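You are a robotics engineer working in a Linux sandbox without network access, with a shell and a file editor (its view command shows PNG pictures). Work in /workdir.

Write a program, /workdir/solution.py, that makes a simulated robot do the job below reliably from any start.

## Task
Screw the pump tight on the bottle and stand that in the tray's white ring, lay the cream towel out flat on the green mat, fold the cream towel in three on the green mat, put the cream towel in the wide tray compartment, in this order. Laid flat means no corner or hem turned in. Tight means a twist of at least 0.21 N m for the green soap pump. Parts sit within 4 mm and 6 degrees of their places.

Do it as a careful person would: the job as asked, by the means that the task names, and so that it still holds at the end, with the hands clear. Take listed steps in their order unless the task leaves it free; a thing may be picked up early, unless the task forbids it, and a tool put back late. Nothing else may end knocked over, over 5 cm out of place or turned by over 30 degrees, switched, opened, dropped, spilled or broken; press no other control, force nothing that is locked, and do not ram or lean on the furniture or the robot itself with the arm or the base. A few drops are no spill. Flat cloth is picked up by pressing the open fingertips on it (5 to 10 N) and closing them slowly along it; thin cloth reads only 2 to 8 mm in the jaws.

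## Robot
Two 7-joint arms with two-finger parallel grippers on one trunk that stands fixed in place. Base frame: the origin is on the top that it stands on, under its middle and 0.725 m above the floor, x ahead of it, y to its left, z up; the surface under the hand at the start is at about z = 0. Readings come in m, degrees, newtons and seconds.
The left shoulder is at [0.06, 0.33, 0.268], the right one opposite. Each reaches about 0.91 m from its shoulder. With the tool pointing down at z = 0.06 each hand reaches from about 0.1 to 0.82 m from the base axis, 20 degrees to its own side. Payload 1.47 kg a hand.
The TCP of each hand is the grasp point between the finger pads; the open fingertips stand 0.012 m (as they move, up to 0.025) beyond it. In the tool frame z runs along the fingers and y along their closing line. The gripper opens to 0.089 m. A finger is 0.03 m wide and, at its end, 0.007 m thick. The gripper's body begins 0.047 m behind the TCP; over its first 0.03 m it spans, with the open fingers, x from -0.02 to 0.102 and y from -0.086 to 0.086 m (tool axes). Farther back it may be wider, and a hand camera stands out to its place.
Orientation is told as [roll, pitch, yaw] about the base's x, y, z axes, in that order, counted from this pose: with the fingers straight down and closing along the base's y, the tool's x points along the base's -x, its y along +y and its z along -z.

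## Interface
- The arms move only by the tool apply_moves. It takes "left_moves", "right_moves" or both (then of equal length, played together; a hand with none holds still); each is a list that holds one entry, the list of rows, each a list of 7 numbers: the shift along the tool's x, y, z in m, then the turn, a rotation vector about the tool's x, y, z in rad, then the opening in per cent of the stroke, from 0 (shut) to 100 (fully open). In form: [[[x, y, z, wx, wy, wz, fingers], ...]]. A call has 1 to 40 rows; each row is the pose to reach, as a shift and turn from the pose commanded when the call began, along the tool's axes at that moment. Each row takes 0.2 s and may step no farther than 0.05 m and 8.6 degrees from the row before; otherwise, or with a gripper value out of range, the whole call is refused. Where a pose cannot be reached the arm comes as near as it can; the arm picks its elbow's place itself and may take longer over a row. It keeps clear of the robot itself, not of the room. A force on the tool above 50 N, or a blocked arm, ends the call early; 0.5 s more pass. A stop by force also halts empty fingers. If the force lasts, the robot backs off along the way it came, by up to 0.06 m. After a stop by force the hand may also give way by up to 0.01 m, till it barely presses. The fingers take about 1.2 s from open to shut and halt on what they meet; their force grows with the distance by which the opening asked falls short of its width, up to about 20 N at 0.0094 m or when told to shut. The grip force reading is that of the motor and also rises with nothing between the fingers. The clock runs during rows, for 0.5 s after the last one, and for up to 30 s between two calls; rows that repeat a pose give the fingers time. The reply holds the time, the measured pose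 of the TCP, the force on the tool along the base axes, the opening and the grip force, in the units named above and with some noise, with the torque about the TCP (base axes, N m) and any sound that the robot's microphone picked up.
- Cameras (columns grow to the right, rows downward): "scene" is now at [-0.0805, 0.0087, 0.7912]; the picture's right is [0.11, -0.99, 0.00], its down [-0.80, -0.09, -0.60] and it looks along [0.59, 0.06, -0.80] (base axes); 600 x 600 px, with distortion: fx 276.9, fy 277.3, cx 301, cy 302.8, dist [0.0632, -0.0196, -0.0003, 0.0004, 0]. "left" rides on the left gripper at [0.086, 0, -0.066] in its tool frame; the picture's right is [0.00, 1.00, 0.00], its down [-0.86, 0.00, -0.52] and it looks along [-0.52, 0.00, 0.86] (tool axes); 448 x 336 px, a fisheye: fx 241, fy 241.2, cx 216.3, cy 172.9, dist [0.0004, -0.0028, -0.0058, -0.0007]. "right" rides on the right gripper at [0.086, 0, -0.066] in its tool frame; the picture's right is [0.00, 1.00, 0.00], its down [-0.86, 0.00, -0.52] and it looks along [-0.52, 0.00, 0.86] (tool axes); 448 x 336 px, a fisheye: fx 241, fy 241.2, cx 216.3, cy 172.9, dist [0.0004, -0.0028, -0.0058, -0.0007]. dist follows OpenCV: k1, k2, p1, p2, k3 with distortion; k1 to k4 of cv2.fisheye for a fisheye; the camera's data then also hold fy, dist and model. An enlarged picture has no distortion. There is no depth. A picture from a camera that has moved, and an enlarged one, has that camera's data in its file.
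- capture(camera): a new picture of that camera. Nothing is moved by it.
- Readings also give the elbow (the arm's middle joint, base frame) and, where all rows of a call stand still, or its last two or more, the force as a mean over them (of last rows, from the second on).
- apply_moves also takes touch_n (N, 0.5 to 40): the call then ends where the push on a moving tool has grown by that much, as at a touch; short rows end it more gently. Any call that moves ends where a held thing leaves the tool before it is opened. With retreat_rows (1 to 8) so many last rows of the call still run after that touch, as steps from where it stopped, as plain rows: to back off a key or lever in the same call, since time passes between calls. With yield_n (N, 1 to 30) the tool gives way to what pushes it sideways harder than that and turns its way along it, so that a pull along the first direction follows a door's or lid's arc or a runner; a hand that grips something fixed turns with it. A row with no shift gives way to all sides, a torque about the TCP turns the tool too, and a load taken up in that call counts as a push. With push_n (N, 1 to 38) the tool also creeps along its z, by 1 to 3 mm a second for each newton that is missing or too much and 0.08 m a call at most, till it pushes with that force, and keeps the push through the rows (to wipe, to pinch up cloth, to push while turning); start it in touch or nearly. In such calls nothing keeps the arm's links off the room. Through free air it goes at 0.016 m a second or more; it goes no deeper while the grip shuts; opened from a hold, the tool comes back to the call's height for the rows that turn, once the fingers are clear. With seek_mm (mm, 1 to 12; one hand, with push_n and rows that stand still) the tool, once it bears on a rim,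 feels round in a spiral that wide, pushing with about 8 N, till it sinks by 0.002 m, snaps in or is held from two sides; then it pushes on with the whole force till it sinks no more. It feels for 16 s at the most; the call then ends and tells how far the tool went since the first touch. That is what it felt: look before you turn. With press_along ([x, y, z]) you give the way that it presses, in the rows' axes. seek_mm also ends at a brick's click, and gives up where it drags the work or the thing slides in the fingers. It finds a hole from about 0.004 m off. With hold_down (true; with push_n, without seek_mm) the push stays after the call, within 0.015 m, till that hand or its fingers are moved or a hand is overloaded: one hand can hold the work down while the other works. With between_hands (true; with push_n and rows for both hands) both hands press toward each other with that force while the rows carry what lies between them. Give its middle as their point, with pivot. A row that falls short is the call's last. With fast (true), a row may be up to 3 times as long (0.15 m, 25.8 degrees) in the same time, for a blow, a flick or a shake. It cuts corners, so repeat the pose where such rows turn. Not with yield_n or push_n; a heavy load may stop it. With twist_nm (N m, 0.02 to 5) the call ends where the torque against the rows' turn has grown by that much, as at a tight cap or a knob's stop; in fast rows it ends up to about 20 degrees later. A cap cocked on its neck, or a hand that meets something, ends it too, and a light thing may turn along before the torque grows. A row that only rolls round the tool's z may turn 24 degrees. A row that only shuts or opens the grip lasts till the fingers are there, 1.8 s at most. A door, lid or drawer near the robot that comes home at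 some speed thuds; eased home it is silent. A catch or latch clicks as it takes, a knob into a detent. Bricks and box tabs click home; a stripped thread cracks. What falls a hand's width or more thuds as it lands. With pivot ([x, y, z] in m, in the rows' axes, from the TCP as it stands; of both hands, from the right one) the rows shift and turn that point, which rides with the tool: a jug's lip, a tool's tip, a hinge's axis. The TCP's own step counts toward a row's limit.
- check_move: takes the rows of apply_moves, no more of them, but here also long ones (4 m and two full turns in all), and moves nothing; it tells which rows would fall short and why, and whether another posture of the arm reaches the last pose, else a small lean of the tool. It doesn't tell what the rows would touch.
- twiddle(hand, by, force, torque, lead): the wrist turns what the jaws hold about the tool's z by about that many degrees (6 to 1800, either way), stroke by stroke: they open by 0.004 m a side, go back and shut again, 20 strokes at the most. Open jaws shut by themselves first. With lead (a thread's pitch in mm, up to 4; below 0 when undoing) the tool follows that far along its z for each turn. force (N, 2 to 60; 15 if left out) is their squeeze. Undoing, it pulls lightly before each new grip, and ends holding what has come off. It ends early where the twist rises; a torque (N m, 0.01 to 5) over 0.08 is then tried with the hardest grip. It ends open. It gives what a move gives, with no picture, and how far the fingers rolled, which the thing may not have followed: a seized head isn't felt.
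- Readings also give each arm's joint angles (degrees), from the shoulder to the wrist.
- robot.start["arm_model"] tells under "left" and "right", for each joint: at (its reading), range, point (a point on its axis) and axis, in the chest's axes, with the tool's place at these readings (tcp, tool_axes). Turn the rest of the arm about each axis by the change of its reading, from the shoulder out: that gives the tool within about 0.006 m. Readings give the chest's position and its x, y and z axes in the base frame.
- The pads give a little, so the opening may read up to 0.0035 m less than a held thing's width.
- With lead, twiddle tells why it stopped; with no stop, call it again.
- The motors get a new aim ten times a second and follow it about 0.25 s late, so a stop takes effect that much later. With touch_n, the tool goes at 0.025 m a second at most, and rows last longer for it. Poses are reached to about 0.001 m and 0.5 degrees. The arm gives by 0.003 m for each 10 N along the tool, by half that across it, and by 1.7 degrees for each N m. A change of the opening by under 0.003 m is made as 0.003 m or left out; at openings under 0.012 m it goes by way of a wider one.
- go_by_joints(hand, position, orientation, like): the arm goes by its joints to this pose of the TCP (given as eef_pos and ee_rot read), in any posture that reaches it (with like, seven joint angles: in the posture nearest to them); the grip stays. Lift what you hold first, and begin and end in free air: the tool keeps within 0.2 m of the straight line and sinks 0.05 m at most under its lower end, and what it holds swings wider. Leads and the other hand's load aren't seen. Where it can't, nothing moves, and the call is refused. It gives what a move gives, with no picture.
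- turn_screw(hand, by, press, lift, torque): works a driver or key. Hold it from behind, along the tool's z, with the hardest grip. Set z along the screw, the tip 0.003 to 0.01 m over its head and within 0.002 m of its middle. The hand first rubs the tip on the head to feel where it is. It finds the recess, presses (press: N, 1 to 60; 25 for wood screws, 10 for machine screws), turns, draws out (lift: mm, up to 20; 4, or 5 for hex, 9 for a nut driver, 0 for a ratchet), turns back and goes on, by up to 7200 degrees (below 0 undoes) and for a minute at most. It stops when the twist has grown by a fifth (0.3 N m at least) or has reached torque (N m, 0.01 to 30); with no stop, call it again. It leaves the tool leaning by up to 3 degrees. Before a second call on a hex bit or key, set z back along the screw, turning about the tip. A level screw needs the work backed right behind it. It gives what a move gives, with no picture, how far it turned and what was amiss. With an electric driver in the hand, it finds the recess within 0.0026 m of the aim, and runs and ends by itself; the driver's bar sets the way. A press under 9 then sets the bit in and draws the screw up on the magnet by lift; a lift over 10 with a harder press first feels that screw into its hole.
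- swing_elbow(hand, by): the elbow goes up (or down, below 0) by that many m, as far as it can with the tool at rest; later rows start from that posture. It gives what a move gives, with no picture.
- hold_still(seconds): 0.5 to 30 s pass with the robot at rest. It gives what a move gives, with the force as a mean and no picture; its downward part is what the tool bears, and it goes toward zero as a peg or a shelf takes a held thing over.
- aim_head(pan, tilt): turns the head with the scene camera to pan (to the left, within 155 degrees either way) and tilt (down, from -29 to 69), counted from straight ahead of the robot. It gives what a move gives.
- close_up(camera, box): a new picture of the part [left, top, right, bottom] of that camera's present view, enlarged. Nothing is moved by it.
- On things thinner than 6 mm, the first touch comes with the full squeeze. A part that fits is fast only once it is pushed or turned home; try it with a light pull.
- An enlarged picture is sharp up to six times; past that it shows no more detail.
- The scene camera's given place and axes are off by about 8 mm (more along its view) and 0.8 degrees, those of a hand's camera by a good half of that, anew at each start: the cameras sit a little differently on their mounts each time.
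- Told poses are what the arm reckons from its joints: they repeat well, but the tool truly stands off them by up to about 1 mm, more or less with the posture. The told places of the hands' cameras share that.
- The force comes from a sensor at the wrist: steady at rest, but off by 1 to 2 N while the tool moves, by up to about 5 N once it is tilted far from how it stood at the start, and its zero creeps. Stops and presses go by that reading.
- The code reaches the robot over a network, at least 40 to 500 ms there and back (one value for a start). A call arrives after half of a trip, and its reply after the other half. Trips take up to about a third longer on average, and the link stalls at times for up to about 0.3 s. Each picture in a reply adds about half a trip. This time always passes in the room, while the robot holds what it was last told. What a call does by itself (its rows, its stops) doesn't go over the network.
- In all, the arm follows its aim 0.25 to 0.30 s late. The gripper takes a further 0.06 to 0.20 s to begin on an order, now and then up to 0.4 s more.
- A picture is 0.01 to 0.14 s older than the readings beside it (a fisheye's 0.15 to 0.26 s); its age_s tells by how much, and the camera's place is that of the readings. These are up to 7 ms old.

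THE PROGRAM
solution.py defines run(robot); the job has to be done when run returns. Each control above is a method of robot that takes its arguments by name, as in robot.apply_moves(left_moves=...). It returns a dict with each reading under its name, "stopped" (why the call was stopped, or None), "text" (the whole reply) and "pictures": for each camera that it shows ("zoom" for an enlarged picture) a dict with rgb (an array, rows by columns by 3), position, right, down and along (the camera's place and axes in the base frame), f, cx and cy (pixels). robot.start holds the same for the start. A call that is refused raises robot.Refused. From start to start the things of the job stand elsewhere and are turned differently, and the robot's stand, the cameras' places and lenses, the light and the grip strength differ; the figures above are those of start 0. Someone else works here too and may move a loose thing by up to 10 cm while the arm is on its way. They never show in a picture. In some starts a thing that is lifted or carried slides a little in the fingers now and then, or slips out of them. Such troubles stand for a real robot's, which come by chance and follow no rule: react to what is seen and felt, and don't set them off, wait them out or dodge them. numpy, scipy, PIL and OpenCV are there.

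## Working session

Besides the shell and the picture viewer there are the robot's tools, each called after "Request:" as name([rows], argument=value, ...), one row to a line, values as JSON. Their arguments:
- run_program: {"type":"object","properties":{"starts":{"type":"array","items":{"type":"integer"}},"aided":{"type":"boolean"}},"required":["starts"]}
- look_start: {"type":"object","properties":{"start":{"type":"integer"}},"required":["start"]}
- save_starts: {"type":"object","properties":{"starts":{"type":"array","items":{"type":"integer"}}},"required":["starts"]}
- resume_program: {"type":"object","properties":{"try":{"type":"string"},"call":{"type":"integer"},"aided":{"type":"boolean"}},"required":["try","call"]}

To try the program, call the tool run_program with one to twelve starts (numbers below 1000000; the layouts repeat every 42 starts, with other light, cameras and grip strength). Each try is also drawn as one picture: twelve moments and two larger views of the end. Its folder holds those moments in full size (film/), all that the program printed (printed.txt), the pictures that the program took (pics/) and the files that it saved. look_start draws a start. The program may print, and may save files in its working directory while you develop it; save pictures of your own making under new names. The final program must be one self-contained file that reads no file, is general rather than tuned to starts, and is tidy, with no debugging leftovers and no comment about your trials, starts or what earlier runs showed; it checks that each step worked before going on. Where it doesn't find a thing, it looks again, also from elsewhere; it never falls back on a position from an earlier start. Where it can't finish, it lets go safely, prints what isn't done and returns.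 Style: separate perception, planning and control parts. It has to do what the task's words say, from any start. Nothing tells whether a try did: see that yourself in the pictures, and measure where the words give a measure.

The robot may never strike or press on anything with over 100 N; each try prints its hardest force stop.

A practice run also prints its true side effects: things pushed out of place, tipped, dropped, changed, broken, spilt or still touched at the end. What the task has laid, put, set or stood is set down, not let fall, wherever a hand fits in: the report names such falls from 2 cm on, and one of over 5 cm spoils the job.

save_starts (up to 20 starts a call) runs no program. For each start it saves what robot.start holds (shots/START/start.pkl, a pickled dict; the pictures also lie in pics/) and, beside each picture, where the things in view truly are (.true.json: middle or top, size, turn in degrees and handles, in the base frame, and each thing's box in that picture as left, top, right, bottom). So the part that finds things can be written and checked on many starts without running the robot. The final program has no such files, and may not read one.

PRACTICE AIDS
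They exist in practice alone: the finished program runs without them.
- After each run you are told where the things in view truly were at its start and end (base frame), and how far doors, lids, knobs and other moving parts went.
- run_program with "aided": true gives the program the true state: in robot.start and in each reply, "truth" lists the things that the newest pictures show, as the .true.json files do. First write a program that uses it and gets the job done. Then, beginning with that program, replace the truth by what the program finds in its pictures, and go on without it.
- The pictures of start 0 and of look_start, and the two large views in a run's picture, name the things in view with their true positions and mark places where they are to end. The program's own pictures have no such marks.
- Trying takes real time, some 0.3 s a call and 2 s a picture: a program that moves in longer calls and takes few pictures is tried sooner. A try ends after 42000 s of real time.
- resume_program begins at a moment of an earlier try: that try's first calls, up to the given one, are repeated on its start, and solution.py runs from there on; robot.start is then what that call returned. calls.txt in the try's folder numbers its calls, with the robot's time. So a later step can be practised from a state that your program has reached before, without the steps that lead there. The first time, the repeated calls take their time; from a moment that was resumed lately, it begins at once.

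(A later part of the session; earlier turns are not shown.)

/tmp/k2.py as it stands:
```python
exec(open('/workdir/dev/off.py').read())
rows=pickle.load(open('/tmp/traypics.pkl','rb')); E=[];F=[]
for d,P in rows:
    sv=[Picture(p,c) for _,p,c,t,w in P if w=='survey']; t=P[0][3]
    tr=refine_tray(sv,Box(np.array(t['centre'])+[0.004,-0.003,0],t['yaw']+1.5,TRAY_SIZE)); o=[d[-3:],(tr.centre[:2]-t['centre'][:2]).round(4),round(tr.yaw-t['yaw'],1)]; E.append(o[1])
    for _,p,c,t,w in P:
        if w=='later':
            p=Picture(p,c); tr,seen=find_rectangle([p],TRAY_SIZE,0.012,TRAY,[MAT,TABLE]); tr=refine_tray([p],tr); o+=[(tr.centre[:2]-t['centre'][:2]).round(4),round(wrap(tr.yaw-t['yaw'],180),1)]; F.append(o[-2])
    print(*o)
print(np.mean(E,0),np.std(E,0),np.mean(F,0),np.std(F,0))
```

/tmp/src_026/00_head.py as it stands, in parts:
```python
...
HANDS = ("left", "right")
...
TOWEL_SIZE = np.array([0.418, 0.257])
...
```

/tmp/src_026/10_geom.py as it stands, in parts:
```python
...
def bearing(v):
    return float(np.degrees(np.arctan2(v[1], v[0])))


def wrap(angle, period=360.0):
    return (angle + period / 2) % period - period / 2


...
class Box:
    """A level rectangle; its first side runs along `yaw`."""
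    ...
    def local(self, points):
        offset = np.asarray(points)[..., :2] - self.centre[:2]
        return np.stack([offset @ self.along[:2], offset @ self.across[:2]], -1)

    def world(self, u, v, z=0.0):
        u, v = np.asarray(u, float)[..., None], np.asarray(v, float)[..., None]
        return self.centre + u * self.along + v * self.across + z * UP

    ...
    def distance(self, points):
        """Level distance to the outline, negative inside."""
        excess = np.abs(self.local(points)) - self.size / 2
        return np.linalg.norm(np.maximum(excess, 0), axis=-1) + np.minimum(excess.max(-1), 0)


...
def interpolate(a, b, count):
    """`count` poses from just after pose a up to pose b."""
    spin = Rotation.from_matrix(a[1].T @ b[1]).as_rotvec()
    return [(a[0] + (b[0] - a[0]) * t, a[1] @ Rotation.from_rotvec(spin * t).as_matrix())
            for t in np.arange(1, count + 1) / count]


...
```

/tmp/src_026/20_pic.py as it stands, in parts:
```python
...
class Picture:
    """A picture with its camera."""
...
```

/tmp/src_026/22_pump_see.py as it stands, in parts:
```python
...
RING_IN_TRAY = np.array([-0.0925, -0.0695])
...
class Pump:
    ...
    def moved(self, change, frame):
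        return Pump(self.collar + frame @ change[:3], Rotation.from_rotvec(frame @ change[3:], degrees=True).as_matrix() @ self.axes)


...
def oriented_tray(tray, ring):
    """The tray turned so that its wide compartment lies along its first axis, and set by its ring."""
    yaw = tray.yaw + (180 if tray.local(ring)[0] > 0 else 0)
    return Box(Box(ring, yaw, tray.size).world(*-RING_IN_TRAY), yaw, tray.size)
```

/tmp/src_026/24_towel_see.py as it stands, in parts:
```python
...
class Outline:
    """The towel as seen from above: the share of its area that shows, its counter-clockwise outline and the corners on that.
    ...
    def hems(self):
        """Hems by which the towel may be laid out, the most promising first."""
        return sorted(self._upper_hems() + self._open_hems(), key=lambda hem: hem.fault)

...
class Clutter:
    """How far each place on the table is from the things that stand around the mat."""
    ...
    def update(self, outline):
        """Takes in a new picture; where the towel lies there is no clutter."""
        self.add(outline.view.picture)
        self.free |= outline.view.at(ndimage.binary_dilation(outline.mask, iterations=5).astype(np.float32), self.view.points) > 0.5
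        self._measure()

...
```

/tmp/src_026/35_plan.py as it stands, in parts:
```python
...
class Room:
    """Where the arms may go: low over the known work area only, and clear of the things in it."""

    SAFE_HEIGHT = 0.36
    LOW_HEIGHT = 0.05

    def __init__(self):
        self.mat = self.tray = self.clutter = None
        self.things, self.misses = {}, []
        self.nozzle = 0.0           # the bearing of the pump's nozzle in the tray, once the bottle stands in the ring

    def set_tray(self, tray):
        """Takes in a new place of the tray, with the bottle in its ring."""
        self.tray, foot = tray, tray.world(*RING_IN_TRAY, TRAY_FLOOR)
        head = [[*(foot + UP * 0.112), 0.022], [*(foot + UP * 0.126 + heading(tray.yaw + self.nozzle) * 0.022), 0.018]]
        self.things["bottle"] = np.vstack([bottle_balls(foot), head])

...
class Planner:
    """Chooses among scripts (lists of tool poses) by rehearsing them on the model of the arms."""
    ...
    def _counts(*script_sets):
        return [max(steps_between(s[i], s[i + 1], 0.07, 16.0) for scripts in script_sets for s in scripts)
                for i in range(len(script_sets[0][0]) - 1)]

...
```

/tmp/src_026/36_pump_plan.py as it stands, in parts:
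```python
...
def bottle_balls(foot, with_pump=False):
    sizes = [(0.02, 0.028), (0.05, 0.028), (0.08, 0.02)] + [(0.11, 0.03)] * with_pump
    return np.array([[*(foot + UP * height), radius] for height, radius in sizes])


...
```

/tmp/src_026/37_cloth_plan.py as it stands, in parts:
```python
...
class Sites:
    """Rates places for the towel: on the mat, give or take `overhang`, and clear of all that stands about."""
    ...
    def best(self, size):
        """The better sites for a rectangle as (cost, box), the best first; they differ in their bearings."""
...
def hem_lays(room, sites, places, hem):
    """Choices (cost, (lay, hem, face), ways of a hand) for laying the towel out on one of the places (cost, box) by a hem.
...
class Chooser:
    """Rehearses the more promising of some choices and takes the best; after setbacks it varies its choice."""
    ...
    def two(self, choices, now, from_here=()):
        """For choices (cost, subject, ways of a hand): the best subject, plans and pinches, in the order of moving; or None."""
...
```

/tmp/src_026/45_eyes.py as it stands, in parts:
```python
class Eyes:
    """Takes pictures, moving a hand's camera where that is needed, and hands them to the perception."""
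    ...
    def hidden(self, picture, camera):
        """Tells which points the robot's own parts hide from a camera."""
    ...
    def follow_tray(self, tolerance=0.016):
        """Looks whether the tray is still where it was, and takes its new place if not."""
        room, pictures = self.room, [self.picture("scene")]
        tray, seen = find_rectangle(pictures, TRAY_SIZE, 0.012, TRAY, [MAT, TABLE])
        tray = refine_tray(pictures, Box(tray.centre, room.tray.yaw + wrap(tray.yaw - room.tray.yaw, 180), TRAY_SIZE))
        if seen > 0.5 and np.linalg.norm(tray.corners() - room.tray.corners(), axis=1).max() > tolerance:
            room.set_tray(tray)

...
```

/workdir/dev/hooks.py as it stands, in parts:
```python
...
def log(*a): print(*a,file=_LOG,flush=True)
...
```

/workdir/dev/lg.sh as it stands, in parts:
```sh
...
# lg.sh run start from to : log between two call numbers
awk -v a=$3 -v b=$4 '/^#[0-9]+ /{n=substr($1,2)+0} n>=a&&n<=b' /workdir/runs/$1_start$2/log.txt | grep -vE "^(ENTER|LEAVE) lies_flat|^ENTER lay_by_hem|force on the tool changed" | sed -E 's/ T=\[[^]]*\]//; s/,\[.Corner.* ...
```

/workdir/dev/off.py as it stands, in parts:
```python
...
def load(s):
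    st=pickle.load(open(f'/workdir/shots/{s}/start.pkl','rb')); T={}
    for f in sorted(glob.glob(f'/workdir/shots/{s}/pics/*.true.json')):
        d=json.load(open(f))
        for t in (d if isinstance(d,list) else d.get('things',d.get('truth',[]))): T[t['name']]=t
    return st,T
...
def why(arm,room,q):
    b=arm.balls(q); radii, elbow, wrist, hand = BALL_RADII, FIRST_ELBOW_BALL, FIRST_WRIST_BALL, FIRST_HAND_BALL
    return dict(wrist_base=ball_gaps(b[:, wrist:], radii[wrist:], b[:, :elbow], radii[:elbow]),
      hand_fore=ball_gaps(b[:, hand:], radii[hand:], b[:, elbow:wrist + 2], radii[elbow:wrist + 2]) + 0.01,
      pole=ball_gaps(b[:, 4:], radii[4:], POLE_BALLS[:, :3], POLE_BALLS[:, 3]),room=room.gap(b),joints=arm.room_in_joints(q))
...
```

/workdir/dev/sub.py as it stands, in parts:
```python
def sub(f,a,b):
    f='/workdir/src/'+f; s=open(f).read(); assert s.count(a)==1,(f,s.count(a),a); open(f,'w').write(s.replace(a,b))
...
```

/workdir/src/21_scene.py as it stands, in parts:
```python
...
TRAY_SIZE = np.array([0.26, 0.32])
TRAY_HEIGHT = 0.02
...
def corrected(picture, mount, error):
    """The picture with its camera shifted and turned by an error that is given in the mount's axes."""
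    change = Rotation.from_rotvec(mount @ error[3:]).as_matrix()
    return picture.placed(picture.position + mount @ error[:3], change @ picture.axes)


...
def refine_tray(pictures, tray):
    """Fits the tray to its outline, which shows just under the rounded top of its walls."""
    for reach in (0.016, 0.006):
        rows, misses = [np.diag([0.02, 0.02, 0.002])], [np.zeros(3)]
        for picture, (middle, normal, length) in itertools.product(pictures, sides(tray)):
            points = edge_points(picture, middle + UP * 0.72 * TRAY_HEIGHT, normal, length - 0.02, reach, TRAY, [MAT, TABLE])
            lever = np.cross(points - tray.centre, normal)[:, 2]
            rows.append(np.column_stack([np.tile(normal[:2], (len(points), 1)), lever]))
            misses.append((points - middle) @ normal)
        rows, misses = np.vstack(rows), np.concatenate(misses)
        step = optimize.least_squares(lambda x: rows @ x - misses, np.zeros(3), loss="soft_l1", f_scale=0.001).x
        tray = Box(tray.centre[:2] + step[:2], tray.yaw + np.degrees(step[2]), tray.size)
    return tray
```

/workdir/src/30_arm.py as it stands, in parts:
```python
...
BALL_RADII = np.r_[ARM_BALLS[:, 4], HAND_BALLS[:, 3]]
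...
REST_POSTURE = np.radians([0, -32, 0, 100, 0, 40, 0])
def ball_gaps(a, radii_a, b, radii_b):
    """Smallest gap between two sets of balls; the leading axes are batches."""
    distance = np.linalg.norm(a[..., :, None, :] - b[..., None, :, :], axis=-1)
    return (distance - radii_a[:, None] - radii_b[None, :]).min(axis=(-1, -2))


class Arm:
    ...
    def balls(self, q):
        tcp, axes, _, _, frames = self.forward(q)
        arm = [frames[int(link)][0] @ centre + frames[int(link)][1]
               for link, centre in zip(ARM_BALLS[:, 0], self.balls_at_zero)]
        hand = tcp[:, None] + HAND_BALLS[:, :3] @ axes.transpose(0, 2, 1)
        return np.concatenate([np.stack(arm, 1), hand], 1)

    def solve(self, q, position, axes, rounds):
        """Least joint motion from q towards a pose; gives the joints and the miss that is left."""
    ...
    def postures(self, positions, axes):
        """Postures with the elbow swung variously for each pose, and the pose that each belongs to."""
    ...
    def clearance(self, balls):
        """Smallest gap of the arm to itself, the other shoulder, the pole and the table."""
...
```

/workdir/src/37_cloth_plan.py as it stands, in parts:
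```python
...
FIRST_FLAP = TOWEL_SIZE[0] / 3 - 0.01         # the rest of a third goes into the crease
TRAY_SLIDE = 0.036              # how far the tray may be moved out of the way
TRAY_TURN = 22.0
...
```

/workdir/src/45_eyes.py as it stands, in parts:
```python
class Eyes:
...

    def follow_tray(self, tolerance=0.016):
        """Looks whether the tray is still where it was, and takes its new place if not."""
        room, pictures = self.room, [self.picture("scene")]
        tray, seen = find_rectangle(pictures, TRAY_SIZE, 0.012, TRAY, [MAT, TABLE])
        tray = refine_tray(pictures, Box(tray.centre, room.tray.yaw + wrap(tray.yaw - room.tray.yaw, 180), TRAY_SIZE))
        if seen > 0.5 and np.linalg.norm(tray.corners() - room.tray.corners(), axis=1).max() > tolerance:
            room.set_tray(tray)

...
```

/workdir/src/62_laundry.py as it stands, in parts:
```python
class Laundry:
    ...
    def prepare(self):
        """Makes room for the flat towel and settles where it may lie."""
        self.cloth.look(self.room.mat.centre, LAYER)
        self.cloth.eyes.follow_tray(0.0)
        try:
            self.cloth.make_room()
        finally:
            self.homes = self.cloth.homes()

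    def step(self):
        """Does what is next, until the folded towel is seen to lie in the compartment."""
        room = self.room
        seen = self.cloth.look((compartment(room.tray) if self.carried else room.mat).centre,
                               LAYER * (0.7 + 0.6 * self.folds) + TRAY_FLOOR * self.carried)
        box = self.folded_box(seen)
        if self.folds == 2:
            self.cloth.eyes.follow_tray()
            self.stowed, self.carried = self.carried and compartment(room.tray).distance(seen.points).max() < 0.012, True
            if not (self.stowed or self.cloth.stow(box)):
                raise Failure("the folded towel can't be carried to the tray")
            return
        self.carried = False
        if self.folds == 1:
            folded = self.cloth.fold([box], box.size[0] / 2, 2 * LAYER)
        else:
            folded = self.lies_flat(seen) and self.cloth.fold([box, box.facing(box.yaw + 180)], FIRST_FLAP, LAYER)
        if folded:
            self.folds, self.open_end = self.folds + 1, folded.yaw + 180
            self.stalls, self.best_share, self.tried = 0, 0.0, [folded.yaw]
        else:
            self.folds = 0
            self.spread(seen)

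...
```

```bash
cd /workdir; python3 - <<'E'
exec(open('/workdir/dev/sub.py').read())
sub('21_scene.py','0.72 * TRAY_HEIGHT','0.68 * TRAY_HEIGHT')
sub('22_pump_see.py','''    """The tray turned so that its wide compartment lies along its first axis, and set by its ring."""
    yaw = tray.yaw + (180 if tray.local(ring)[0] > 0 else 0)
    return Box(Box(ring, yaw, tray.size).world(*-RING_IN_TRAY), yaw, tray.size)
''','''    """The tray turned so that its wide compartment lies along its first axis; it goes with its ring where that has moved."""
    yaw = tray.yaw + (180 if tray.local(ring)[0] > 0 else 0)
    centre = Box(ring, yaw, tray.size).world(*-RING_IN_TRAY)
    return Box(centre if np.linalg.norm(centre - tray.centre) > 0.008 else tray.centre, yaw, tray.size)
''')
sub('62_laundry.py','self.cloth.eyes.follow_tray(0.0)','self.cloth.eyes.follow_tray()')
sub('45_eyes.py','tolerance=0.016','tolerance=0.01')
sub('35_plan.py','''        self.things["bottle"] = np.vstack([bottle_balls(foot), head])''','''        self.things["bottle"] = np.vstack([bottle_balls(foot), head]) + [0, 0, 0, self.BOTTLE_MARGIN]''')
sub('35_plan.py','''    LOW_HEIGHT = 0.05
''','''    LOW_HEIGHT = 0.05
    BOTTLE_MARGIN = 0.008
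''')
sub('37_cloth_plan.py','TRAY_SLIDE = 0.036 ','TRAY_SLIDE = 0.035 ')
E
python3 /tmp/k2.py | tail -1; python3 dev/looks.py 026 /tmp/a.png 246; grep -E "^LOOK|^LAY|LEAVE homes|TAKE" runs/026_start246/log.txt | sed -E 's/,\[.Corner.*\]\) Box/ Box/; s/np.False_/s/g; s/np.True_/L/g' | cut -c1-220; cat src/24_towel_see.py
```

```text
[0.0008 0.0002] [0.001 0.001] [-0.0001  0.0006] [0.002  0.0012]
LOOK 121 Outline(area=0.32 Box([0.1559 0.027 ],93.2,[0.2306 0.1615]) short=0.1574 folds=0 hems []
LEAVE homes ((0,Box([ 0.2271 -0.0144],90.0,[0.418 0.257])))
LOOK 154 Outline(area=0.32 Box([0.1567 0.0273],93.3,[0.231  0.1613]) short=0.1578 folds=0 hems []
TAKE {'left': ([0.231, 0.017], -70, 180, 0, 0.071)} merit 9.9 end {'left': ([0.161, 0.186, 0.032], [16.0, -16.0, 103.0]), 'right': ([0.161, -0.215, 0.032], [20.0, 11.0, 87.0])}
LAY Box([ 0.2459 -0.0144],90.0,[0.48 0.22]) 95>90 span 0.410 onward 180
LOOK 181 Outline(area=0.54 Box([ 0.2184 -0.0063],89.0,[0.3696 0.1651]) short=0.1066 folds=0 hems [(True, 0.9), (s, 7.2), (s, 8.4)]
TAKE {'left': ([0.207, 0.042], -72, 180, 0, 0.071)} merit 9.9 end {'left': ([0.161, 0.186, 0.032], [18.0, -14.0, 97.0]), 'right': ([0.161, -0.215, 0.032], [-19.0, -12.0, -97.0])}
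LAY Box([ 0.2459 -0.0144],90.0,[0.48 0.22]) 99>90 span 0.410 onward 180
LOOK 208 Outline(area=0.57 Box([ 0.2222 -0.0137],90.9,[0.3919 0.167 ]) short=0.0921 folds=0 hems [(s, 8.5)]
TAKE {'left': ([0.215, 0.043], -83, 180, 0, 0.071)} merit 9.8 end {'left': ([0.161, 0.186, 0.032], [20.0, -11.0, 89.0]), 'right': ([0.161, -0.215, 0.032], [-20.0, -11.0, -95.0])}
LAY Box([ 0.2459 -0.0144],90.0,[0.48 0.22]) 96>90 span 0.410 onward 180
LOOK 236 Outline(area=0.59 Box([ 0.2041 -0.0081],93.2,[0.3922 0.1746]) short=0.1066 folds=0 hems [(True, 1.1), (s, 6.5), (s, 6.6)]
TAKE {'right': ([0.249, -0.093], 98, 180, 0, 0.071)} merit 9.8 end {'left': ([0.161, 0.186, 0.032], [20.0, -11.0, 87.0]), 'right': ([0.161, -0.215, 0.032], [-22.0, -7.0, -82.0])}
LAY Box([ 0.2459 -0.0144],90.0,[0.48 0.22]) 91>90 span 0.410 onward 180
LOOK 261 Outline(area=0.60 Box([ 0.2157 -0.0108],91.1,[0.3952 0.1719]) short=0.1019 folds=0 hems [(True, 0.9), (s, 7.1), (s, 7.7)]
TAKE {'right': ([0.218, -0.089], 107, 180, 0, 0.071)} merit 9.8 end {'left': ([0.161, 0.186, 0.032], [19.0, -12.0, 92.0]), 'right': ([0.161, -0.215, 0.032], [-22.0, -1.0, -69.0])}
LAY Box([ 0.2459 -0.0144],90.0,[0.48 0.22]) 86>90 span 0.410 onward 180
LOOK 287 Outline(area=0.57 Box([ 0.2083 -0.016 ],86.6,[0.3893 0.1691]) short=0.1040 folds=0 hems [(True, 0.9), (s, 8.5), (s, 9.0)]
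TAKE {'left': ([0.165, 0.027], -80, 180, 0, 0.071)} merit 9.6 end {'left': ([0.161, 0.186, 0.032], [21.0, -9.0, 82.0]), 'right': ([0.161, -0.215, 0.032], [-17.0, -15.0, -104.0])}
LAY Box([ 0.2459 -0.0144],90.0,[0.48 0.22]) 107>90 span 0.410 onward 180
LOOK 314 Outline(area=0.57 Box([ 0.2289 -0.0124],92.6,[0.388  0.1701]) short=0.0951 folds=0 hems [(True, 1.0), (s, 7.1), (s, 7.2)]
TAKE {'left': ([0.183, 0.034], -89, 180, 0, 0.071)} merit 9.8 end {'left': ([0.161, 0.186, 0.032], [21.0, -7.0, 78.0]), 'right': ([0.161, -0.215, 0.032], [-18.0, -13.0, -100.0])}
LAY Box([ 0.2459 -0.0144],90.0,[0.48 0.22]) 102>90 span 0.410 onward 180
# ---------------------------------------------------------------- perception: the towel

DOUBLED_SHARE = 0.72
TOWEL_VIEW = 0.36


class Corner:
    """A point of the towel's outline; `inward` is the bearing that halves its angle."""

    def __init__(self, point, inward, angle=90.0, fault=0.0, index=0):
        self.point, self.inward, self.angle, self.fault, self.index = at_height(point, 0.0), inward, angle, fault, index
        self.clean = fault < 1.6


class Hem:
    """A side of the towel between two corners; the cloth lies to the left of the way from the first to the second."""

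    def __init__(self, first, second, long):
        self.corners, self.long, self.fault = (first, second), long, 0.0
        self.along = unit(second.point - first.point)
        self.outward = np.cross(self.along, UP)
        self.length, self.depth = TOWEL_SIZE if long else TOWEL_SIZE[::-1]


def fit_line(points):
    """Middle, direction and roughness of the line through level points."""
    middle = points.mean(0)
    _, spread, axes = np.linalg.svd(points[:, :2] - middle[:2], full_matrices=False)
    direction = at_height(axes[0], 0.0)
    return middle, direction * np.sign(direction @ (points[-1] - points[0])), spread[1] / np.sqrt(len(points))


class Outline:
    """The towel as seen from above: the share of its area that shows, its counter-clockwise outline and the corners on that.

    `hidden` and `likely` tell for points whether the camera can't see them and whether the towel is to be expected there."""

    STEP = 0.002

    def __init__(self, picture, centre, height, hidden, likely):
        self.view = view = TopView(picture, centre, TOWEL_VIEW, 0.0015, height)
        self.around, self.height = centre, height
        self.share, self.points, self.corners, self.mask = 0.0, np.zeros((0, 3)), [], np.zeros(view.kind.shape, bool)
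        hues = picture.hues(cv2.GaussianBlur(view.colours, (0, 0), 1.0)) - HUES[TOWEL]
        bright = view.colours.max(-1) > 24
        cloth = bright & (hues[..., 0] > -0.19) & (hues[..., 0] < 0.12) & (np.abs(hues[..., 1] + 0.015) < 0.095)
        unseen = ~cloth & ~np.isin(view.kind, (MAT, TABLE, TRAY)) | hidden(view.points)
        self.unseen = ndimage.binary_opening(unseen, iterations=4)
        labels, count = ndimage.label(ndimage.binary_opening(cloth & ~unseen, iterations=2))
        areas = np.bincount(labels[likely(view.points)], minlength=count + 1)[1:]
        if not areas.any():
            return
        cloth = labels == 1 + np.argmax(areas)
        hull = cv2.fillConvexPoly(np.zeros(cloth.shape, np.uint8), cv2.convexHull(np.argwhere(cloth)[:, ::-1].copy()), 1)
        self.mask = ndimage.binary_fill_holes(ndimage.binary_closing(cloth | (hull.astype(bool) & self.unseen), iterations=2))
        border = max(cv2.findContours(self.mask.astype(np.uint8), cv2.RETR_EXTERNAL, cv2.CHAIN_APPROX_NONE)[0], key=len)
        self.share = self.mask.sum() * view.cell ** 2 / TOWEL_SIZE.prod()
        if self.share > 0.01:
            self._trace(view.place(border[:, 0, ::-1]) * [1, 1, 0])
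            self._find_corners()

    def _trace(self, points):
        points = ndimage.gaussian_filter1d(points, 1.0, axis=0, mode="wrap")
        if np.cross(points, np.roll(points, -1, 0))[:, 2].sum() < 0:
            points = points[::-1]
        run = np.r_[0, np.cumsum(np.linalg.norm(np.diff(points, axis=0), axis=1))]
        self.points = np.stack([np.interp(np.arange(0, run[-1], self.STEP), run, p) for p in points.T], 1)

    def section(self, first, last):
        return self.points[np.arange(first, first + (last - first) % len(self.points) + 1) % len(self.points)]

    def _find_corners(self):
        ahead, behind = (np.roll(self.points, -k, 0) - self.points for k in (12, -12))
        self.angles = angles = np.degrees(np.arctan2(np.cross(ahead, behind)[:, 2], np.sum(ahead * behind, 1))) % 360
        doubtful = ndimage.binary_dilation(self.unseen, iterations=5).astype(np.float32)
        for i in np.flatnonzero((angles == ndimage.minimum_filter1d(angles, 17, mode="wrap")) & (angles < 140)):
            (a, back, rough_a), (b, on, rough_b) = fit_line(self.section(i - 20, i - 3)[::-1]), fit_line(self.section(i + 3, i + 20))
            angle = (bearing(back) - bearing(on)) % 360
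            tip = self.points[i]
            meeting = a + back * np.cross(b - a, on)[2] / (np.cross(back, on)[2] + 1e-9)
            blunt = min(np.linalg.norm(meeting - tip), 0.02)
            fault = np.sqrt(((angle - 87) / 24) ** 2 + (rough_a ** 2 + rough_b ** 2) / 0.0016 ** 2 + (blunt / 0.007) ** 2)
            fault += 3 * self.view.at(doubtful, self.section(i - 6, i + 6)).max()
            point = meeting if blunt < 0.006 else tip
            self.corners.append(Corner(point, bearing(on) + angle / 2, angle, fault, i))

    def best_corners(self, misses):
        """Corners in the order in which they are likely to be the towel's own: clean, standing out, and not missed before."""
        middle = at_height(self.view.points[self.mask].mean(0), 0.0)
        return sorted(self.corners, key=lambda c: c.fault - 40 * np.linalg.norm(c.point - middle) + count_near(misses, c.point, 0.08))

    def nearest(self, point, within):
        near = [c for c in self.corners if np.linalg.norm(c.point - at_height(point, 0)) < within]
        return min(near, key=lambda c: np.linalg.norm(c.point - at_height(point, 0)) + 0.004 * c.fault, default=None)

    def hems(self):
        """Hems by which the towel may be laid out, the most promising first."""
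        return sorted(self._upper_hems() + self._open_hems(), key=lambda hem: hem.fault)

    def _open_hems(self):
        """Whole hems that lie along the outline.

        On a doubled towel a hem counts if both corners are clean, or if it is a short one from a clean corner to one of its ends."""
        doubled, hems = self.share < DOUBLED_SHARE, []
        extent = {c: np.linalg.norm(self.points - c.point, axis=1).max() for c in self.corners}
        for a, b in itertools.permutations(self.corners, 2):
            chord, line = b.point - a.point, self.section(a.index, b.index)
            length, dent = np.linalg.norm(chord), np.cross(unit(chord), line - a.point)[:, 2]
            hem = Hem(a, b, length > TOWEL_SIZE.mean())
            lack, (inner, outer) = hem.length - length, sorted((a, b), key=extent.get)
            if not (-0.015 < lack < 0.07 and np.abs(dent).max() < 0.13 * length and len(line) * self.STEP < 1.15 * length):
                continue
            hem.fault = 80 * dent.max() - 40 * dent.min() + 90 * max(lack - 0.01, 0)
            if doubled and not hem.long and inner.clean and extent[outer] > max(0.4, max(extent.values()) - 0.025):
                hem.fault += 3 * inner.fault + 4
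                hems.append(hem)
            elif (lack < (0.02 if hem.long else 0.012) and a.clean and b.clean) if doubled else a.clean or b.clean:
                hem.fault += min(a.fault, 2.5) + min(b.fault, 2.5) + 3 * (doubled and not hem.long)
                hems.append(hem)
        return hems

    def _upper_hems(self):
        """Long hems that run from a clean corner, over the lower layer of a doubled towel, to one of its ends."""
        hems = []
        for corner, side in itertools.product(self.corners if self.share < DOUBLED_SHARE else [], (1, -1)):
            way = heading(corner.inward - side * corner.angle / 2)
            end = self.far_end(corner.point, way)
            length = np.linalg.norm(end.point - corner.point)
            if not (corner.clean and corner.angle > 70 and 0.3 < length < 0.435 and (end.point - corner.point) @ way > 0.9 * length):
                continue
            long, short = ((corner.index + sense * np.arange(150)) % len(self.points) for sense in (side, -side))
            notches = [k for k in range(10, 140) if self.angles[long[k]] >= max(200, self.angles[long[k - 8:k + 9]].max())]
            open_part = self.points[long[:min(notches, default=140)]]
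            bent = max(fit_line(part)[2] / len(part) for part in (open_part, self.points[short[:35]])) / 7e-5
            if (len(open_part) > 20 and bent < 1 and self._runs_on(open_part) > 0.027) if notches else (bent < 0.6 and length > 0.36):
                hem = Hem(*(corner, end)[::side], True)
                hem.fault = 2 * corner.fault + 2 * (not 30 < len(open_part) < 140) + 50 * max(0.4 - length, 0)
                hems.append(hem)
        return hems

    def _runs_on(self, edge):
        """How plainly a part of the outline goes on as a dark line over the cloth that it meets."""
        view, best = self.view, 0.0
        light = ndimage.gaussian_filter(np.log(view.colours.mean(-1) + 3), 1.0)
        for bend, offset in itertools.product(range(-24, 25, 3), np.arange(-0.006, 0.007, 0.0015)):
            along, across = (heading(bearing(edge[-3] - edge[-20]) + bend + turned) for turned in (0, 90))
            line = edge[-1] + across * offset + along * np.linspace(0.014, 0.062, 25)[:, None]
            dip = np.minimum(view.at(light, line + across * 0.005), view.at(light, line - across * 0.005)) - view.at(light, line)
            best = max(best, np.clip(dip, -0.02, 0.05).mean())
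        return best

    def far_end(self, start, way):
        """The end of the towel that lies farthest from a point, roughly in a given direction."""
        offsets = self.points - start
        index = int(np.argmax(np.linalg.norm(offsets, axis=1) + offsets @ unit(way)))
        tip = self.points[index]
        body = self.view.points[self.mask] * [1, 1, 0]
        inward = bearing(body[np.linalg.norm(body - tip, axis=1) < 0.06].mean(0) - tip)
        corner = self.nearest(tip, 0.012)
        return corner if corner and corner.clean else Corner(tip, inward, 60.0, 3.0, index)

    def rectangle(self):
        """The rectangle that fits the outline, its length first and pointing to the left."""
        (x, y), size, yaw = cv2.minAreaRect(self.points[:, :2].astype(np.float32) * 1000)
        box = Box([x / 1000, y / 1000], yaw, np.array(size) / 1000)
        for _ in range(3):
            local = box.local(self.points)
            excess = np.abs(local) - box.size / 2
            axis, rows = excess.argmax(1), np.arange(len(local))
            sign = np.sign(local[rows, axis])
            slopes = np.zeros((len(local), 5))
            slopes[rows, axis], slopes[rows, 2 + axis] = sign, 0.5
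            slopes[:, 4] = -sign * np.where(axis == 0, local[:, 1], -local[:, 0])
            step = optimize.least_squares(lambda s: slopes @ s - excess.max(1), np.zeros(5), loss="soft_l1", f_scale=0.003).x
            box = Box(box.world(*step[:2]), box.yaw + np.degrees(step[4]), box.size + step[2:4])
        yaw = box.yaw + (90 if box.size[1] > box.size[0] else 0)
        return Box(box.centre, 90 + wrap(yaw - 90, 180), np.sort(box.size)[::-1])

    def tips(self, box):
        """The points of the outline that stand out farthest towards a box's corners, in the order of these."""
        tips = []
        for corner in box.corners():
            way = unit(np.sign(box.local(corner)) @ [box.along, box.across])
            index = int(np.argmax(self.points @ way))
            found = self.nearest(self.points[index], 0.008)
            tips.append(Corner(found.point if found else self.points[index], bearing(-way), index=index))
        return tips

    def shortfall(self, box):
        """How far the worst place of a box's outline is from the towel's."""
        rim = np.linspace(box.corners(), np.roll(box.corners(), 1, 0), 12).reshape(-1, 1, 3)
        return np.linalg.norm(rim - self.points, axis=-1).min(1).max()

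    def has_moved(self, later):
        """Whether a later view from the same camera shows bare mat where the towel lay."""
        bared = self.mask & ~self.unseen & (later.view.kind == MAT) & ~later.unseen
        return ndimage.binary_erosion(bared, iterations=3).sum() * self.view.cell ** 2 > 3e-4


class Clutter:
    """How far each place on the table is from the things that stand around the mat."""

    def __init__(self, mat, tray, pictures):
        self.centre, self.free = mat.centre, False
        for picture in pictures:
            self.add(picture)
        self.free |= (mat.distance(self.view.points) < 0.003) | (tray.distance(self.view.points) < 0.03)
        self._measure()

    def add(self, picture):
        self.view = TopView(picture, self.centre, 0.6, 0.005)
        self.free = self.free | ndimage.binary_opening(np.isin(self.view.kind, (MAT, TABLE)), iterations=2)

    def update(self, outline):
        """Takes in a new picture; where the towel lies there is no clutter."""
        self.add(outline.view.picture)
        self.free |= outline.view.at(ndimage.binary_dilation(outline.mask, iterations=5).astype(np.float32), self.view.points) > 0.5
        self._measure()

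    def _measure(self):
        free = ndimage.binary_closing(self.free, iterations=2)
        self.field = (ndimage.distance_transform_edt(free) - ndimage.distance_transform_edt(~free)) * self.view.cell

    def distance(self, points):
        return self.view.at(self.field, points)
```

View /tmp/a.png

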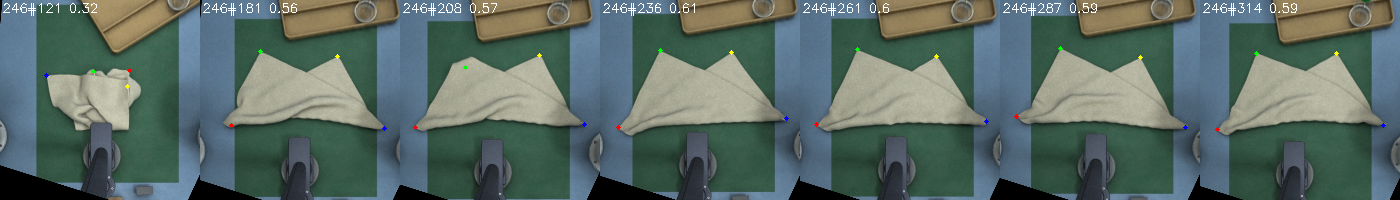

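```bash
cd /workdir; cat dev/tm.sh; cat dev/tmock.py 2>/dev/null | head -150; ls dev
```

```text
#!/bin/bash
# tm.sh seed starts... : dry runs on two cores
export OMP_NUM_THREADS=1 OPENBLAS_NUM_THREADS=1; cd /workdir; seed=$1; shift; a=(); b=(); i=0
for s in "$@"; do if ((i%2)); then a+=($s); else b+=($s); fi; ((i++)); done
python3 dev/tmock.py $seed "${a[@]}" > /tmp/a.txt 2>&1 & python3 dev/tmock.py $seed "${b[@]}" > /tmp/b.txt 2>&1; wait; cat /tmp/a.txt /tmp/b.txt | sort -n | cut -c1-330
# dry run of the towel job on the kinematic mock: tmock.py seed start...
exec(open('/workdir/dev/mock.py').read())
import time,warnings; warnings.filterwarnings('ignore')
def dry(s,seed):
    m,rig,eyes,cl,T=setup(s); room=rig.planner.room; rng=np.random.default_rng(s+1000*seed)
    room.clutter=c=Clutter(room.mat,room.tray,eyes.overviews); c.free|=eyes.hidden(eyes.overviews[0],'scene')(c.view.points); c._measure(); c.update=lambda o:None
    G={}
    def ft(*a): room.set_tray(G.pop('g',room.tray))
    eyes.follow_tray=ft; st0=cl.slide_tray
    def slide(goal):
        G['g']=goal; n=m.n; r=st0(goal); out.append(f'slide{r} {goal.yaw-t0.yaw:.0f}'); return r
    cl.slide_tray=slide
    h=Box(T['cream towel']['centre'],rng.uniform(0,360),[1,1])
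    eyes.poly=h.world(np.array([0.14,0.06,0.0,-0.07,-0.1,-0.1,-0.07,0,0.06]),np.array([0,0.08,0.1,0.08,0.03,-0.03,-0.08,-0.1,-0.08]))
    out=[]; jit=lambda b:Box(b.centre+rng.normal(0,0.006,3),b.yaw+rng.normal(0,2),b.size)
    lay0,carry0,fold0=cl.lay,cl.carry,cl.fold; S=dict(n=0)
    def lay(l,plans,st):
        lay0(l,plans,st); b=jit(l.site); sg=np.sign(l.onward@b.across)
        if st==DIAGONAL_SPAN:
            eyes.poly=b.world(np.array([0.23,0.11,0,-0.11,-0.23]),sg*np.array([0.11,-0.10,-0.032,-0.10,0.11])); k=rng.choice([0,4]); eyes.seam=(eyes.poly[2],0.2*eyes.poly[2]+0.8*eyes.poly[k]); out.append(f'M{l.site.yaw:.0f}')
        else:
            eyes.seam=None; S['n']+=1; eyes.poly=b.corners(); k=''
            if S['n']==1:
                i=rng.integers(4); P=b.corners(); eyes.poly=np.vstack([P[:i],P[i]+unit(P[i-1]-P[i])*0.05,P[i]+unit(P[(i+1)%4]-P[i])*0.05,P[i+1:]])
            else: k=f" off{room.mat.distance(l.site.corners()).max()*1000:.0f} tr{room.tray.distance(l.site.grid(30,30)).min()*1000:.0f} cl{room.clutter.distance(l.site.grid(30,30)).min()*1000:.0f}"
            out.append(f"{'L' if l.site.size[0]>0.3 else 's'}({l.first_yaw:.0f}>{l.first_yaw+l.swivel:.0f} m{plans['left'].merit:.1f}{k})")
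    def carry(scripts,**k):
        carry0(scripts,**k)
        if len(scripts)==1 and k.get('step')==0.02 and k.get('smooth') and job.folds==0:
            (hd,(a,b)),=scripts.items(); u=unit(at_height(b[0]-a[0],0)); t=Box(a[0]-u*0.04,bearing(u),[1,1])
            eyes.poly=t.world(np.array([0,0.08,0.25,0.25,0.08]),np.array([0,-0.08,-0.03,0.03,0.08])); eyes.seam=None; out.append('trail-'+hd[0])
    def fold(boxes,flap,below):
        b=fold0(boxes,flap,below)
        if b: eyes.poly=Box(b.world(-flap/2,0),b.yaw,[b.size[0]-flap,b.size[1]]).corners()
        out.append(f'fold{b.yaw%360:.0f}' if b else 'NOFOLD'); return b
    stow0=cl.stow
    def stow(p):
        r=stow0(p); c=compartment(room.tray); eyes.poly=Box(c.centre,c.yaw,p.size).corners(); out.append('stow'); return r
    cl.stow=stow
    cl.lay,cl.carry,cl.fold=lay,carry,fold; job=Laundry(cl); worst=0; rig.tolerance=0.012
    try:
        t0=room.tray; c0=Sites(room,0.025).best(TOWEL_SIZE)[0][0]; t=time.time(); job.prepare(); out.append(f'prep{time.time()-t:.0f}s c{c0:.1f}')
        if room.tray is not t0: out.append(f'SLID{(room.tray.centre-t0.centre)[:2].round(3)} c{Sites(room,0.025).best(TOWEL_SIZE)[0][0]:.1f}')
        for i in range(12):
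            t=time.time()
            try: job.step(); done=job.stowed
            except Mishap as e: out.append(f'MISHAP({str(e)[-12:]} {m.short[-1:]})'); cl.free_hands(); done=False
            worst=max(worst,time.time()-t)
            if done: out.append('stowed'); break
        else: out.append('UNFINISHED')
    except Failure as e: out.append(f'FAIL {e}')
    print(s,f't={m.t:.0f} cpu={worst:.1f}',' '.join(out),flush=True)
if __name__=='__main__':
    for s in sys.argv[2:]: dry(int(s),int(sys.argv[1]))
e1.py
e10.py
e11.py
e12.py
e13.py
e14.py
e15.py
e16.py
e2.py
e3.py
e4.py
e5.py
e6.py
e7.py
e8.py
e9.py
ends.py
fmt.py
folds.py
full.py
homes.py
hooks.py
ids.py
kin0.py
lg.sh
lib0.py
looks.py
mh.py
mock.py
nofold.py
off.py
ov.py
pmock.py
pv.sh
quick.py
shift.py
sites.py
stowed.py
stows.py
sub.py
tm.sh
tmock.py
tp.py
tr.py
track_test.py
trayerr.py
trayerr2.py
trayerr3.py
tv.py
undef.py
wrap.py
zoom.py
```

```bash
cd /workdir; cat dev/mock.py; cat > dev/replay.py <<'E'
# state(run,start,n): the planner's state at a look of a run
exec(open('/workdir/dev/off.py').read())
import warnings; warnings.filterwarnings('ignore')
def state(r,s,n,height=0.004):
    d=f'/workdir/runs/{r}_start{s}'; L=open(d+'/log.txt').read(); S=[eval(x[6:]) for x in L.split('\n') if x.startswith('STATE')]
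    D=pickle.load(open(d+f'/c{n:03d}.pkl','rb')); p=Picture(D['pic'],D['cast']); st,_=load(int(s)%42); room=Room(); pl=Planner(st,room)
    room.mat=Box(*S[0]['mat']); t=D['truth']['washstand tray']; B=np.array(S[1]['things']['bottle']); room.nozzle=bearing(B[4,:3]-B[3,:3])-S[1]['tray'][1]
    room.set_tray(Box(t['centre'],t['yaw'],TRAY_SIZE)); P=[]
    for f in sorted(glob.glob(d+'/p0[0-2]*.pkl')):
        E=pickle.load(open(f,'rb')); c=E['camera']
        if 'dist' in E['pic']: q=Picture(E['pic'],S[0]['casts'][c]); P.append(corrected(q,q.axes,np.array(S[0]['errors'][c])))
    room.clutter=Clutter(room.mat,Box(*S[1]['tray']),P)
    class R: pass
    e=R(); e.rig=R(); e.rig.joints=lambda:D['joints']; e.planner=pl
    o=Outline(p,room.mat.centre,height,Eyes.hidden(e,p,'scene'),lambda x:(room.mat.distance(x)<0.02)|(room.tray.distance(x)<0)); room.clutter.update(o)
    return pl,room,o,D
def blame(pl,hand,script):
    """per step of a script, the worst gaps over postures"""
    arm=pl.arms[hand]; counts=pl._counts([script]); path=script[:1]+[p for a,b,n in zip(script,script[1:],counts) for p in interpolate(a,b,n)]; stops=np.cumsum([0]+counts)
    q,_=arm.postures(np.array([path[0][0]]),np.array([path[0][1]]))
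    if not len(q): return 'no posture'
    for k,(p,a) in enumerate(path):
        q,miss=arm.solve(q,np.tile(p,(len(q),1)),np.tile(a,(len(q),1,1)),4 if k else 8); b=arm.balls(q); W=why(arm,pl.room,q); W['clear']=arm.clearance(b); W['miss']=0.004-miss; W['joints']=W['joints']-0.01
        W['bottle']=ball_gaps(b[:,4:],BALL_RADII[4:],pl.room.things['bottle'][:,:3],pl.room.things['bottle'][:,3])
        keep=np.all([v>0 for v in W.values()],0)
        if not keep.any():
            i=np.argmax(np.min([np.minimum(v,0.01) for v in W.values()],0)); return f"step {np.searchsorted(stops,k)} at {p.round(2)}: "+' '.join(f'{n}={v[i]:.3f}' for n,v in W.items() if v[i]<=0)
        q=q[keep]
    return 'ok'
E
cat > /tmp/k3.py <<'E'
exec(open('/workdir/dev/replay.py').read())
pl,room,o,D=state('026',246,236); ch=Chooser(pl); loose=Sites(room,0.05); now=dict.fromkeys(HANDS,REST_POSTURE)
homes=[(0,Box([0.2271,-0.0144],90,TOWEL_SIZE))]
elsewhere=[(c+1,s) for c,s in loose.best(TOWEL_SIZE) if abs(wrap(s.yaw-90,180))>10]; print([(round(c,1),s.centre,s.yaw) for c,s in elsewhere])
for hem in o.hems():
    print('hem',hem.long,round(hem.fault,1),[(c.point,c.clean) for c in hem.corners])
C=sorted([c for hem in o.hems() for c in hem_lays(room,loose,homes+elsewhere,hem) if np.isfinite(c[0])],key=lambda c:c[0])
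for cost,(lay,hem,face),ways in C[:12]:
    print(round(cost,1),hem.long,'first',round(lay.first_yaw),'site',lay.site.yaw,lay.site.centre,'onward',round(bearing(lay.onward)),'two:',bool(ch.two([(cost,0,ways)],now)))
    for h in HANDS:
        W=ways(h); R=[blame(pl,h,w.poses) for w in W]; from collections import Counter
        print('    ',h,lay.points[h],Counter(r[:6] for r in R).most_common(),R[0],'|',R[1])
E
python3 /tmp/k3.py
```

```text
# kinematic stand-in for the robot, for dry runs
exec(open('/workdir/dev/off.py').read())
class Mock:
    class Refused(Exception): pass
    def __init__(s,st):
        s.start=st; s.arms={h:Arm(st,h) for h in HANDS}; s.q={h:np.radians(st[h+'_joint angles']) for h in HANDS}; s.g={h:0.0888 for h in HANDS}; s.t=0; s.n=0; s.short=[]
    def pose(s,h):
        p,a=s.arms[h].forward(s.q[h][None])[:2]; return p[0],a[0]
    def reply(s,stopped=None,text=''):
        s.n+=1; r=dict(clock=round(s.t,1),stopped=stopped,text=text,pictures={})
        for h in HANDS:
            p,a=s.pose(h); r.update({h+'_eef_pos':p.tolist(),h+'_ee_rot':reading_from_axes(a).tolist(),h+'_finger_gap':s.g[h],h+'_force':[0,0,0],h+'_wrist_torque':[0,0,0],h+'_joint angles':np.degrees(s.q[h]).tolist(),h+'_grasp_force':0})
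        return r
    def go_by_joints(s,hand,position,orientation,like):
        s.t+=1.5+np.abs(s.q[hand]-np.radians(like)).max()*0.8; s.q[hand]=np.radians(like); return s.reply()
    def hold_still(s,seconds): s.t+=seconds; return s.reply()
    def swing_elbow(s,hand,by):
        arm=s.arms[hand]; p,a=s.pose(hand); z=lambda q:arm.balls(q)[:,FIRST_ELBOW_BALL,2]; q=s.q[hand][None]; z0=z(q)[0]
        for _ in range(60):
            c,miss=arm.solve(q+np.random.default_rng(_).normal(0,0.05,(12,7)),np.tile(p,(12,1)),np.tile(a,(12,1,1)),6); ok=(miss<1e-3)&(arm.room_in_joints(c)>0)
            if not ok.any() or z(q)[0]>z0+by: break
            q=c[ok][[z(c[ok]).argmax()]]
        s.q[hand]=q[0]; s.t+=3; return s.reply()
    def check_move(s,**k): return dict(text='ok')
    def apply_moves(s,touch_n=None,push_n=None,press_along=None,**k):
        stopped=None; text=''
        for key,(rows,) in k.items():
            h=key[:-6]; p0,a0=s.pose(h); last=np.zeros(6); assert 1<=len(rows)<=40,len(rows)
            for r in rows:
                r=np.array(r); assert np.linalg.norm(r[:3]-last[:3])<=0.0501 and np.degrees((Rotation.from_rotvec(last[3:6]).inv()*Rotation.from_rotvec(r[3:6])).magnitude())<8.61 and 0<=r[6]<=100,(r,last); last=r[:6]
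                p=p0+a0@r[:3]; a=a0@Rotation.from_rotvec(r[3:6]).as_matrix(); s.g[h]=max(0.004,r[6]/100*0.089)
                if touch_n and (p+a[:,2]*tip_reach(s.g[h]))[2]<0.001: stopped='touch'; break
                q,miss=s.arms[h].solve(s.q[h][None],p[None],a[None],8); s.q[h]=q[0]
                if miss[0]>0.004 or s.arms[h].room_in_joints(q)[0]<0: text='out of reach'; s.short.append((s.n,h,p.round(3)))
        s.t+=0.2*len(rows)+0.7
        return s.reply(stopped,text)
def painted(st,room,poly,seam=None):
    n=1100; f=700; pos=at_height(np.mean(poly,0),0.8)
    pic=Picture(dict(rgb=np.zeros((n,n,3),np.uint8),f=f,cx=n/2,cy=n/2,position=pos,right=[0,-1,0],down=[-1,0,0],along=[0,0,-1]))
    col=lambda k,l:(np.exp([HUES[k][0],0,HUES[k][1]])*l).tolist()
    pic.rgb[:]=col(MAT,80); cv2.fillPoly(pic.rgb,[np.round(pic.project(np.array(poly)*[1,1,0]+[0,0,0.004])*16).astype(np.int32)],col(TOWEL,160),shift=4)
    if seam is not None: cv2.line(pic.rgb,*[tuple(int(v) for v in np.round(pic.project(at_height(q,0.004))*16)) for q in seam],col(TOWEL,120),2,cv2.LINE_AA,4)
    return pic
def setup(s):
    st,T=load(s); room=true_room(T); m=Mock(st); pl=Planner(st,room); rig=Rig(m,pl); rig.reply={**m.reply(),'pictures':st['pictures']}; eyes=Eyes(rig)
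    import os; room.nozzle=bearing(room.tray.world(*RING_IN_TRAY)-room.mat.centre)+float(os.environ.get('NOZ',60))-room.tray.yaw; room.set_tray(room.tray)
    p=Picture(st['pictures']['scene'],eyes.casts['scene']); mat,err=calibrate([('scene',p.axes,p)],room.mat); q=corrected(p,p.axes,err['scene'])
    ch=turn(UP,room.mat.yaw-mat.yaw); eyes.overviews=[q.carried(ch,room.mat.centre-ch@mat.centre)]
    eyes.poly=eyes.seam=None; eyes.towel=lambda around,*a: Outline(painted(st,room,eyes.poly,eyes.seam),at_height(around,0),0.004,lambda P:P[...,0]>9,lambda P:P[...,0]<9)
    return m,rig,eyes,Cloth(rig,eyes),T
[]
hem True 1.0 [(array([ 0.1325, -0.2468,  0.    ]), False), (array([0.3252, 0.1076, 0.    ]), np.True_)]
hem False 6.5 [(array([0.3252, 0.1076, 0.    ]), np.True_), (array([0.1065, 0.2239, 0.    ]), np.True_)]
hem False 6.7 [(array([ 0.1316, -0.2501,  0.    ]), np.False_), (array([ 0.3209, -0.0954,  0.    ]), np.True_)]
3.1 True first 61 site 90.0 [ 0.2271 -0.0144  0.    ] onward 0 two: False
     left [0.3252 0.1076 0.    ] [('ok', 24), ('step 4', 12)] step 4 at [0.07 0.16 0.3 ]: room=-0.007 | ok
     right [ 0.1325 -0.2468  0.    ] [('no pos', 72), ('step 6', 21), ('step 3', 10), ('step 5', 4), ('step 4', 1)] no posture | no posture
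11.0 False first 152 site 180.0 [ 0.2271 -0.0144  0.    ] onward 90 two: False
     left [0.1065 0.2239 0.    ] [('no pos', 24), ('ok', 8), ('step 4', 4)] no posture | no posture
     right [0.3252 0.1076 0.    ] [('ok', 36)] ok | ok
11.7 False first 39 site 360.0 [ 0.2271 -0.0144  0.    ] onward -90 two: False
     left [ 0.3209 -0.0954  0.    ] [('ok', 15), ('step 7', 10), ('step 1', 6), ('step 6', 5)] step 6 at [ 0.33 -0.2   0.06]: room=-0.038 bottle=-0.038 | step 7 at [ 0.33 -0.19  0.03]: room=-0.002 bottle=-0.002
     right [ 0.1316 -0.2501  0.    ] [('no pos', 72), ('ok', 22), ('step 6', 12), ('step 4', 2)] no posture | no posture
12.1 False first 39 site 180.0 [ 0.2271 -0.0144  0.    ] onward 90 two: False
     left [ 0.3209 -0.0954  0.    ] [('step 6', 15), ('ok', 10), ('step 1', 6), ('step 7', 5)] step 6 at [ 0.13 -0.12  0.47]: joints=-0.155 | step 6 at [ 0.13 -0.11  0.46]: joints=-0.034
     right [ 0.1316 -0.2501  0.    ] [('no pos', 72), ('ok', 20), ('step 9', 8), ('step 5', 6), ('step 1', 2)] no posture | no posture
12.2 False first 152 site 360.0 [ 0.2271 -0.0144  0.    ] onward -90 two: False
     left [0.1065 0.2239 0.    ] [('no pos', 24), ('step 5', 6), ('ok', 4), ('step 1', 2)] no posture | no posture
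     right [0.3252 0.1076 0.    ] [('step 6', 18), ('ok', 12), ('step 9', 6)] step 9 at [ 0.12 -0.2   0.06]: wrist_base=-0.027 room=-0.057 joints=-0.206 clear=-0.027 | ok
13.7 False first 152 site 180.0 [ 0.2271 -0.0144  0.    ] onward -90 two: False
     left [0.1065 0.2239 0.    ] [('no pos', 24), ('step 6', 12)] no posture | no posture
     right [0.3252 0.1076 0.    ] [('step 6', 24), ('step 4', 12)] step 4 at [0.33 0.23 0.46]: miss=-0.047 | step 6 at [ 0.34 -0.2   0.06]: room=-0.038 bottle=-0.038
14.8 False first 152 site 360.0 [ 0.2271 -0.0144  0.    ] onward 90 two: False
     left [0.1065 0.2239 0.    ] [('no pos', 24), ('step 5', 6), ('ok', 4), ('step 7', 2)] no posture | no posture
     right [0.3252 0.1076 0.    ] [('step 9', 28), ('step 7', 4), ('step 6', 2), ('step 8', 2)] step 9 at [0.12 0.17 0.06]: clear=-0.027 | step 9 at [0.12 0.17 0.06]: clear=-0.027
```

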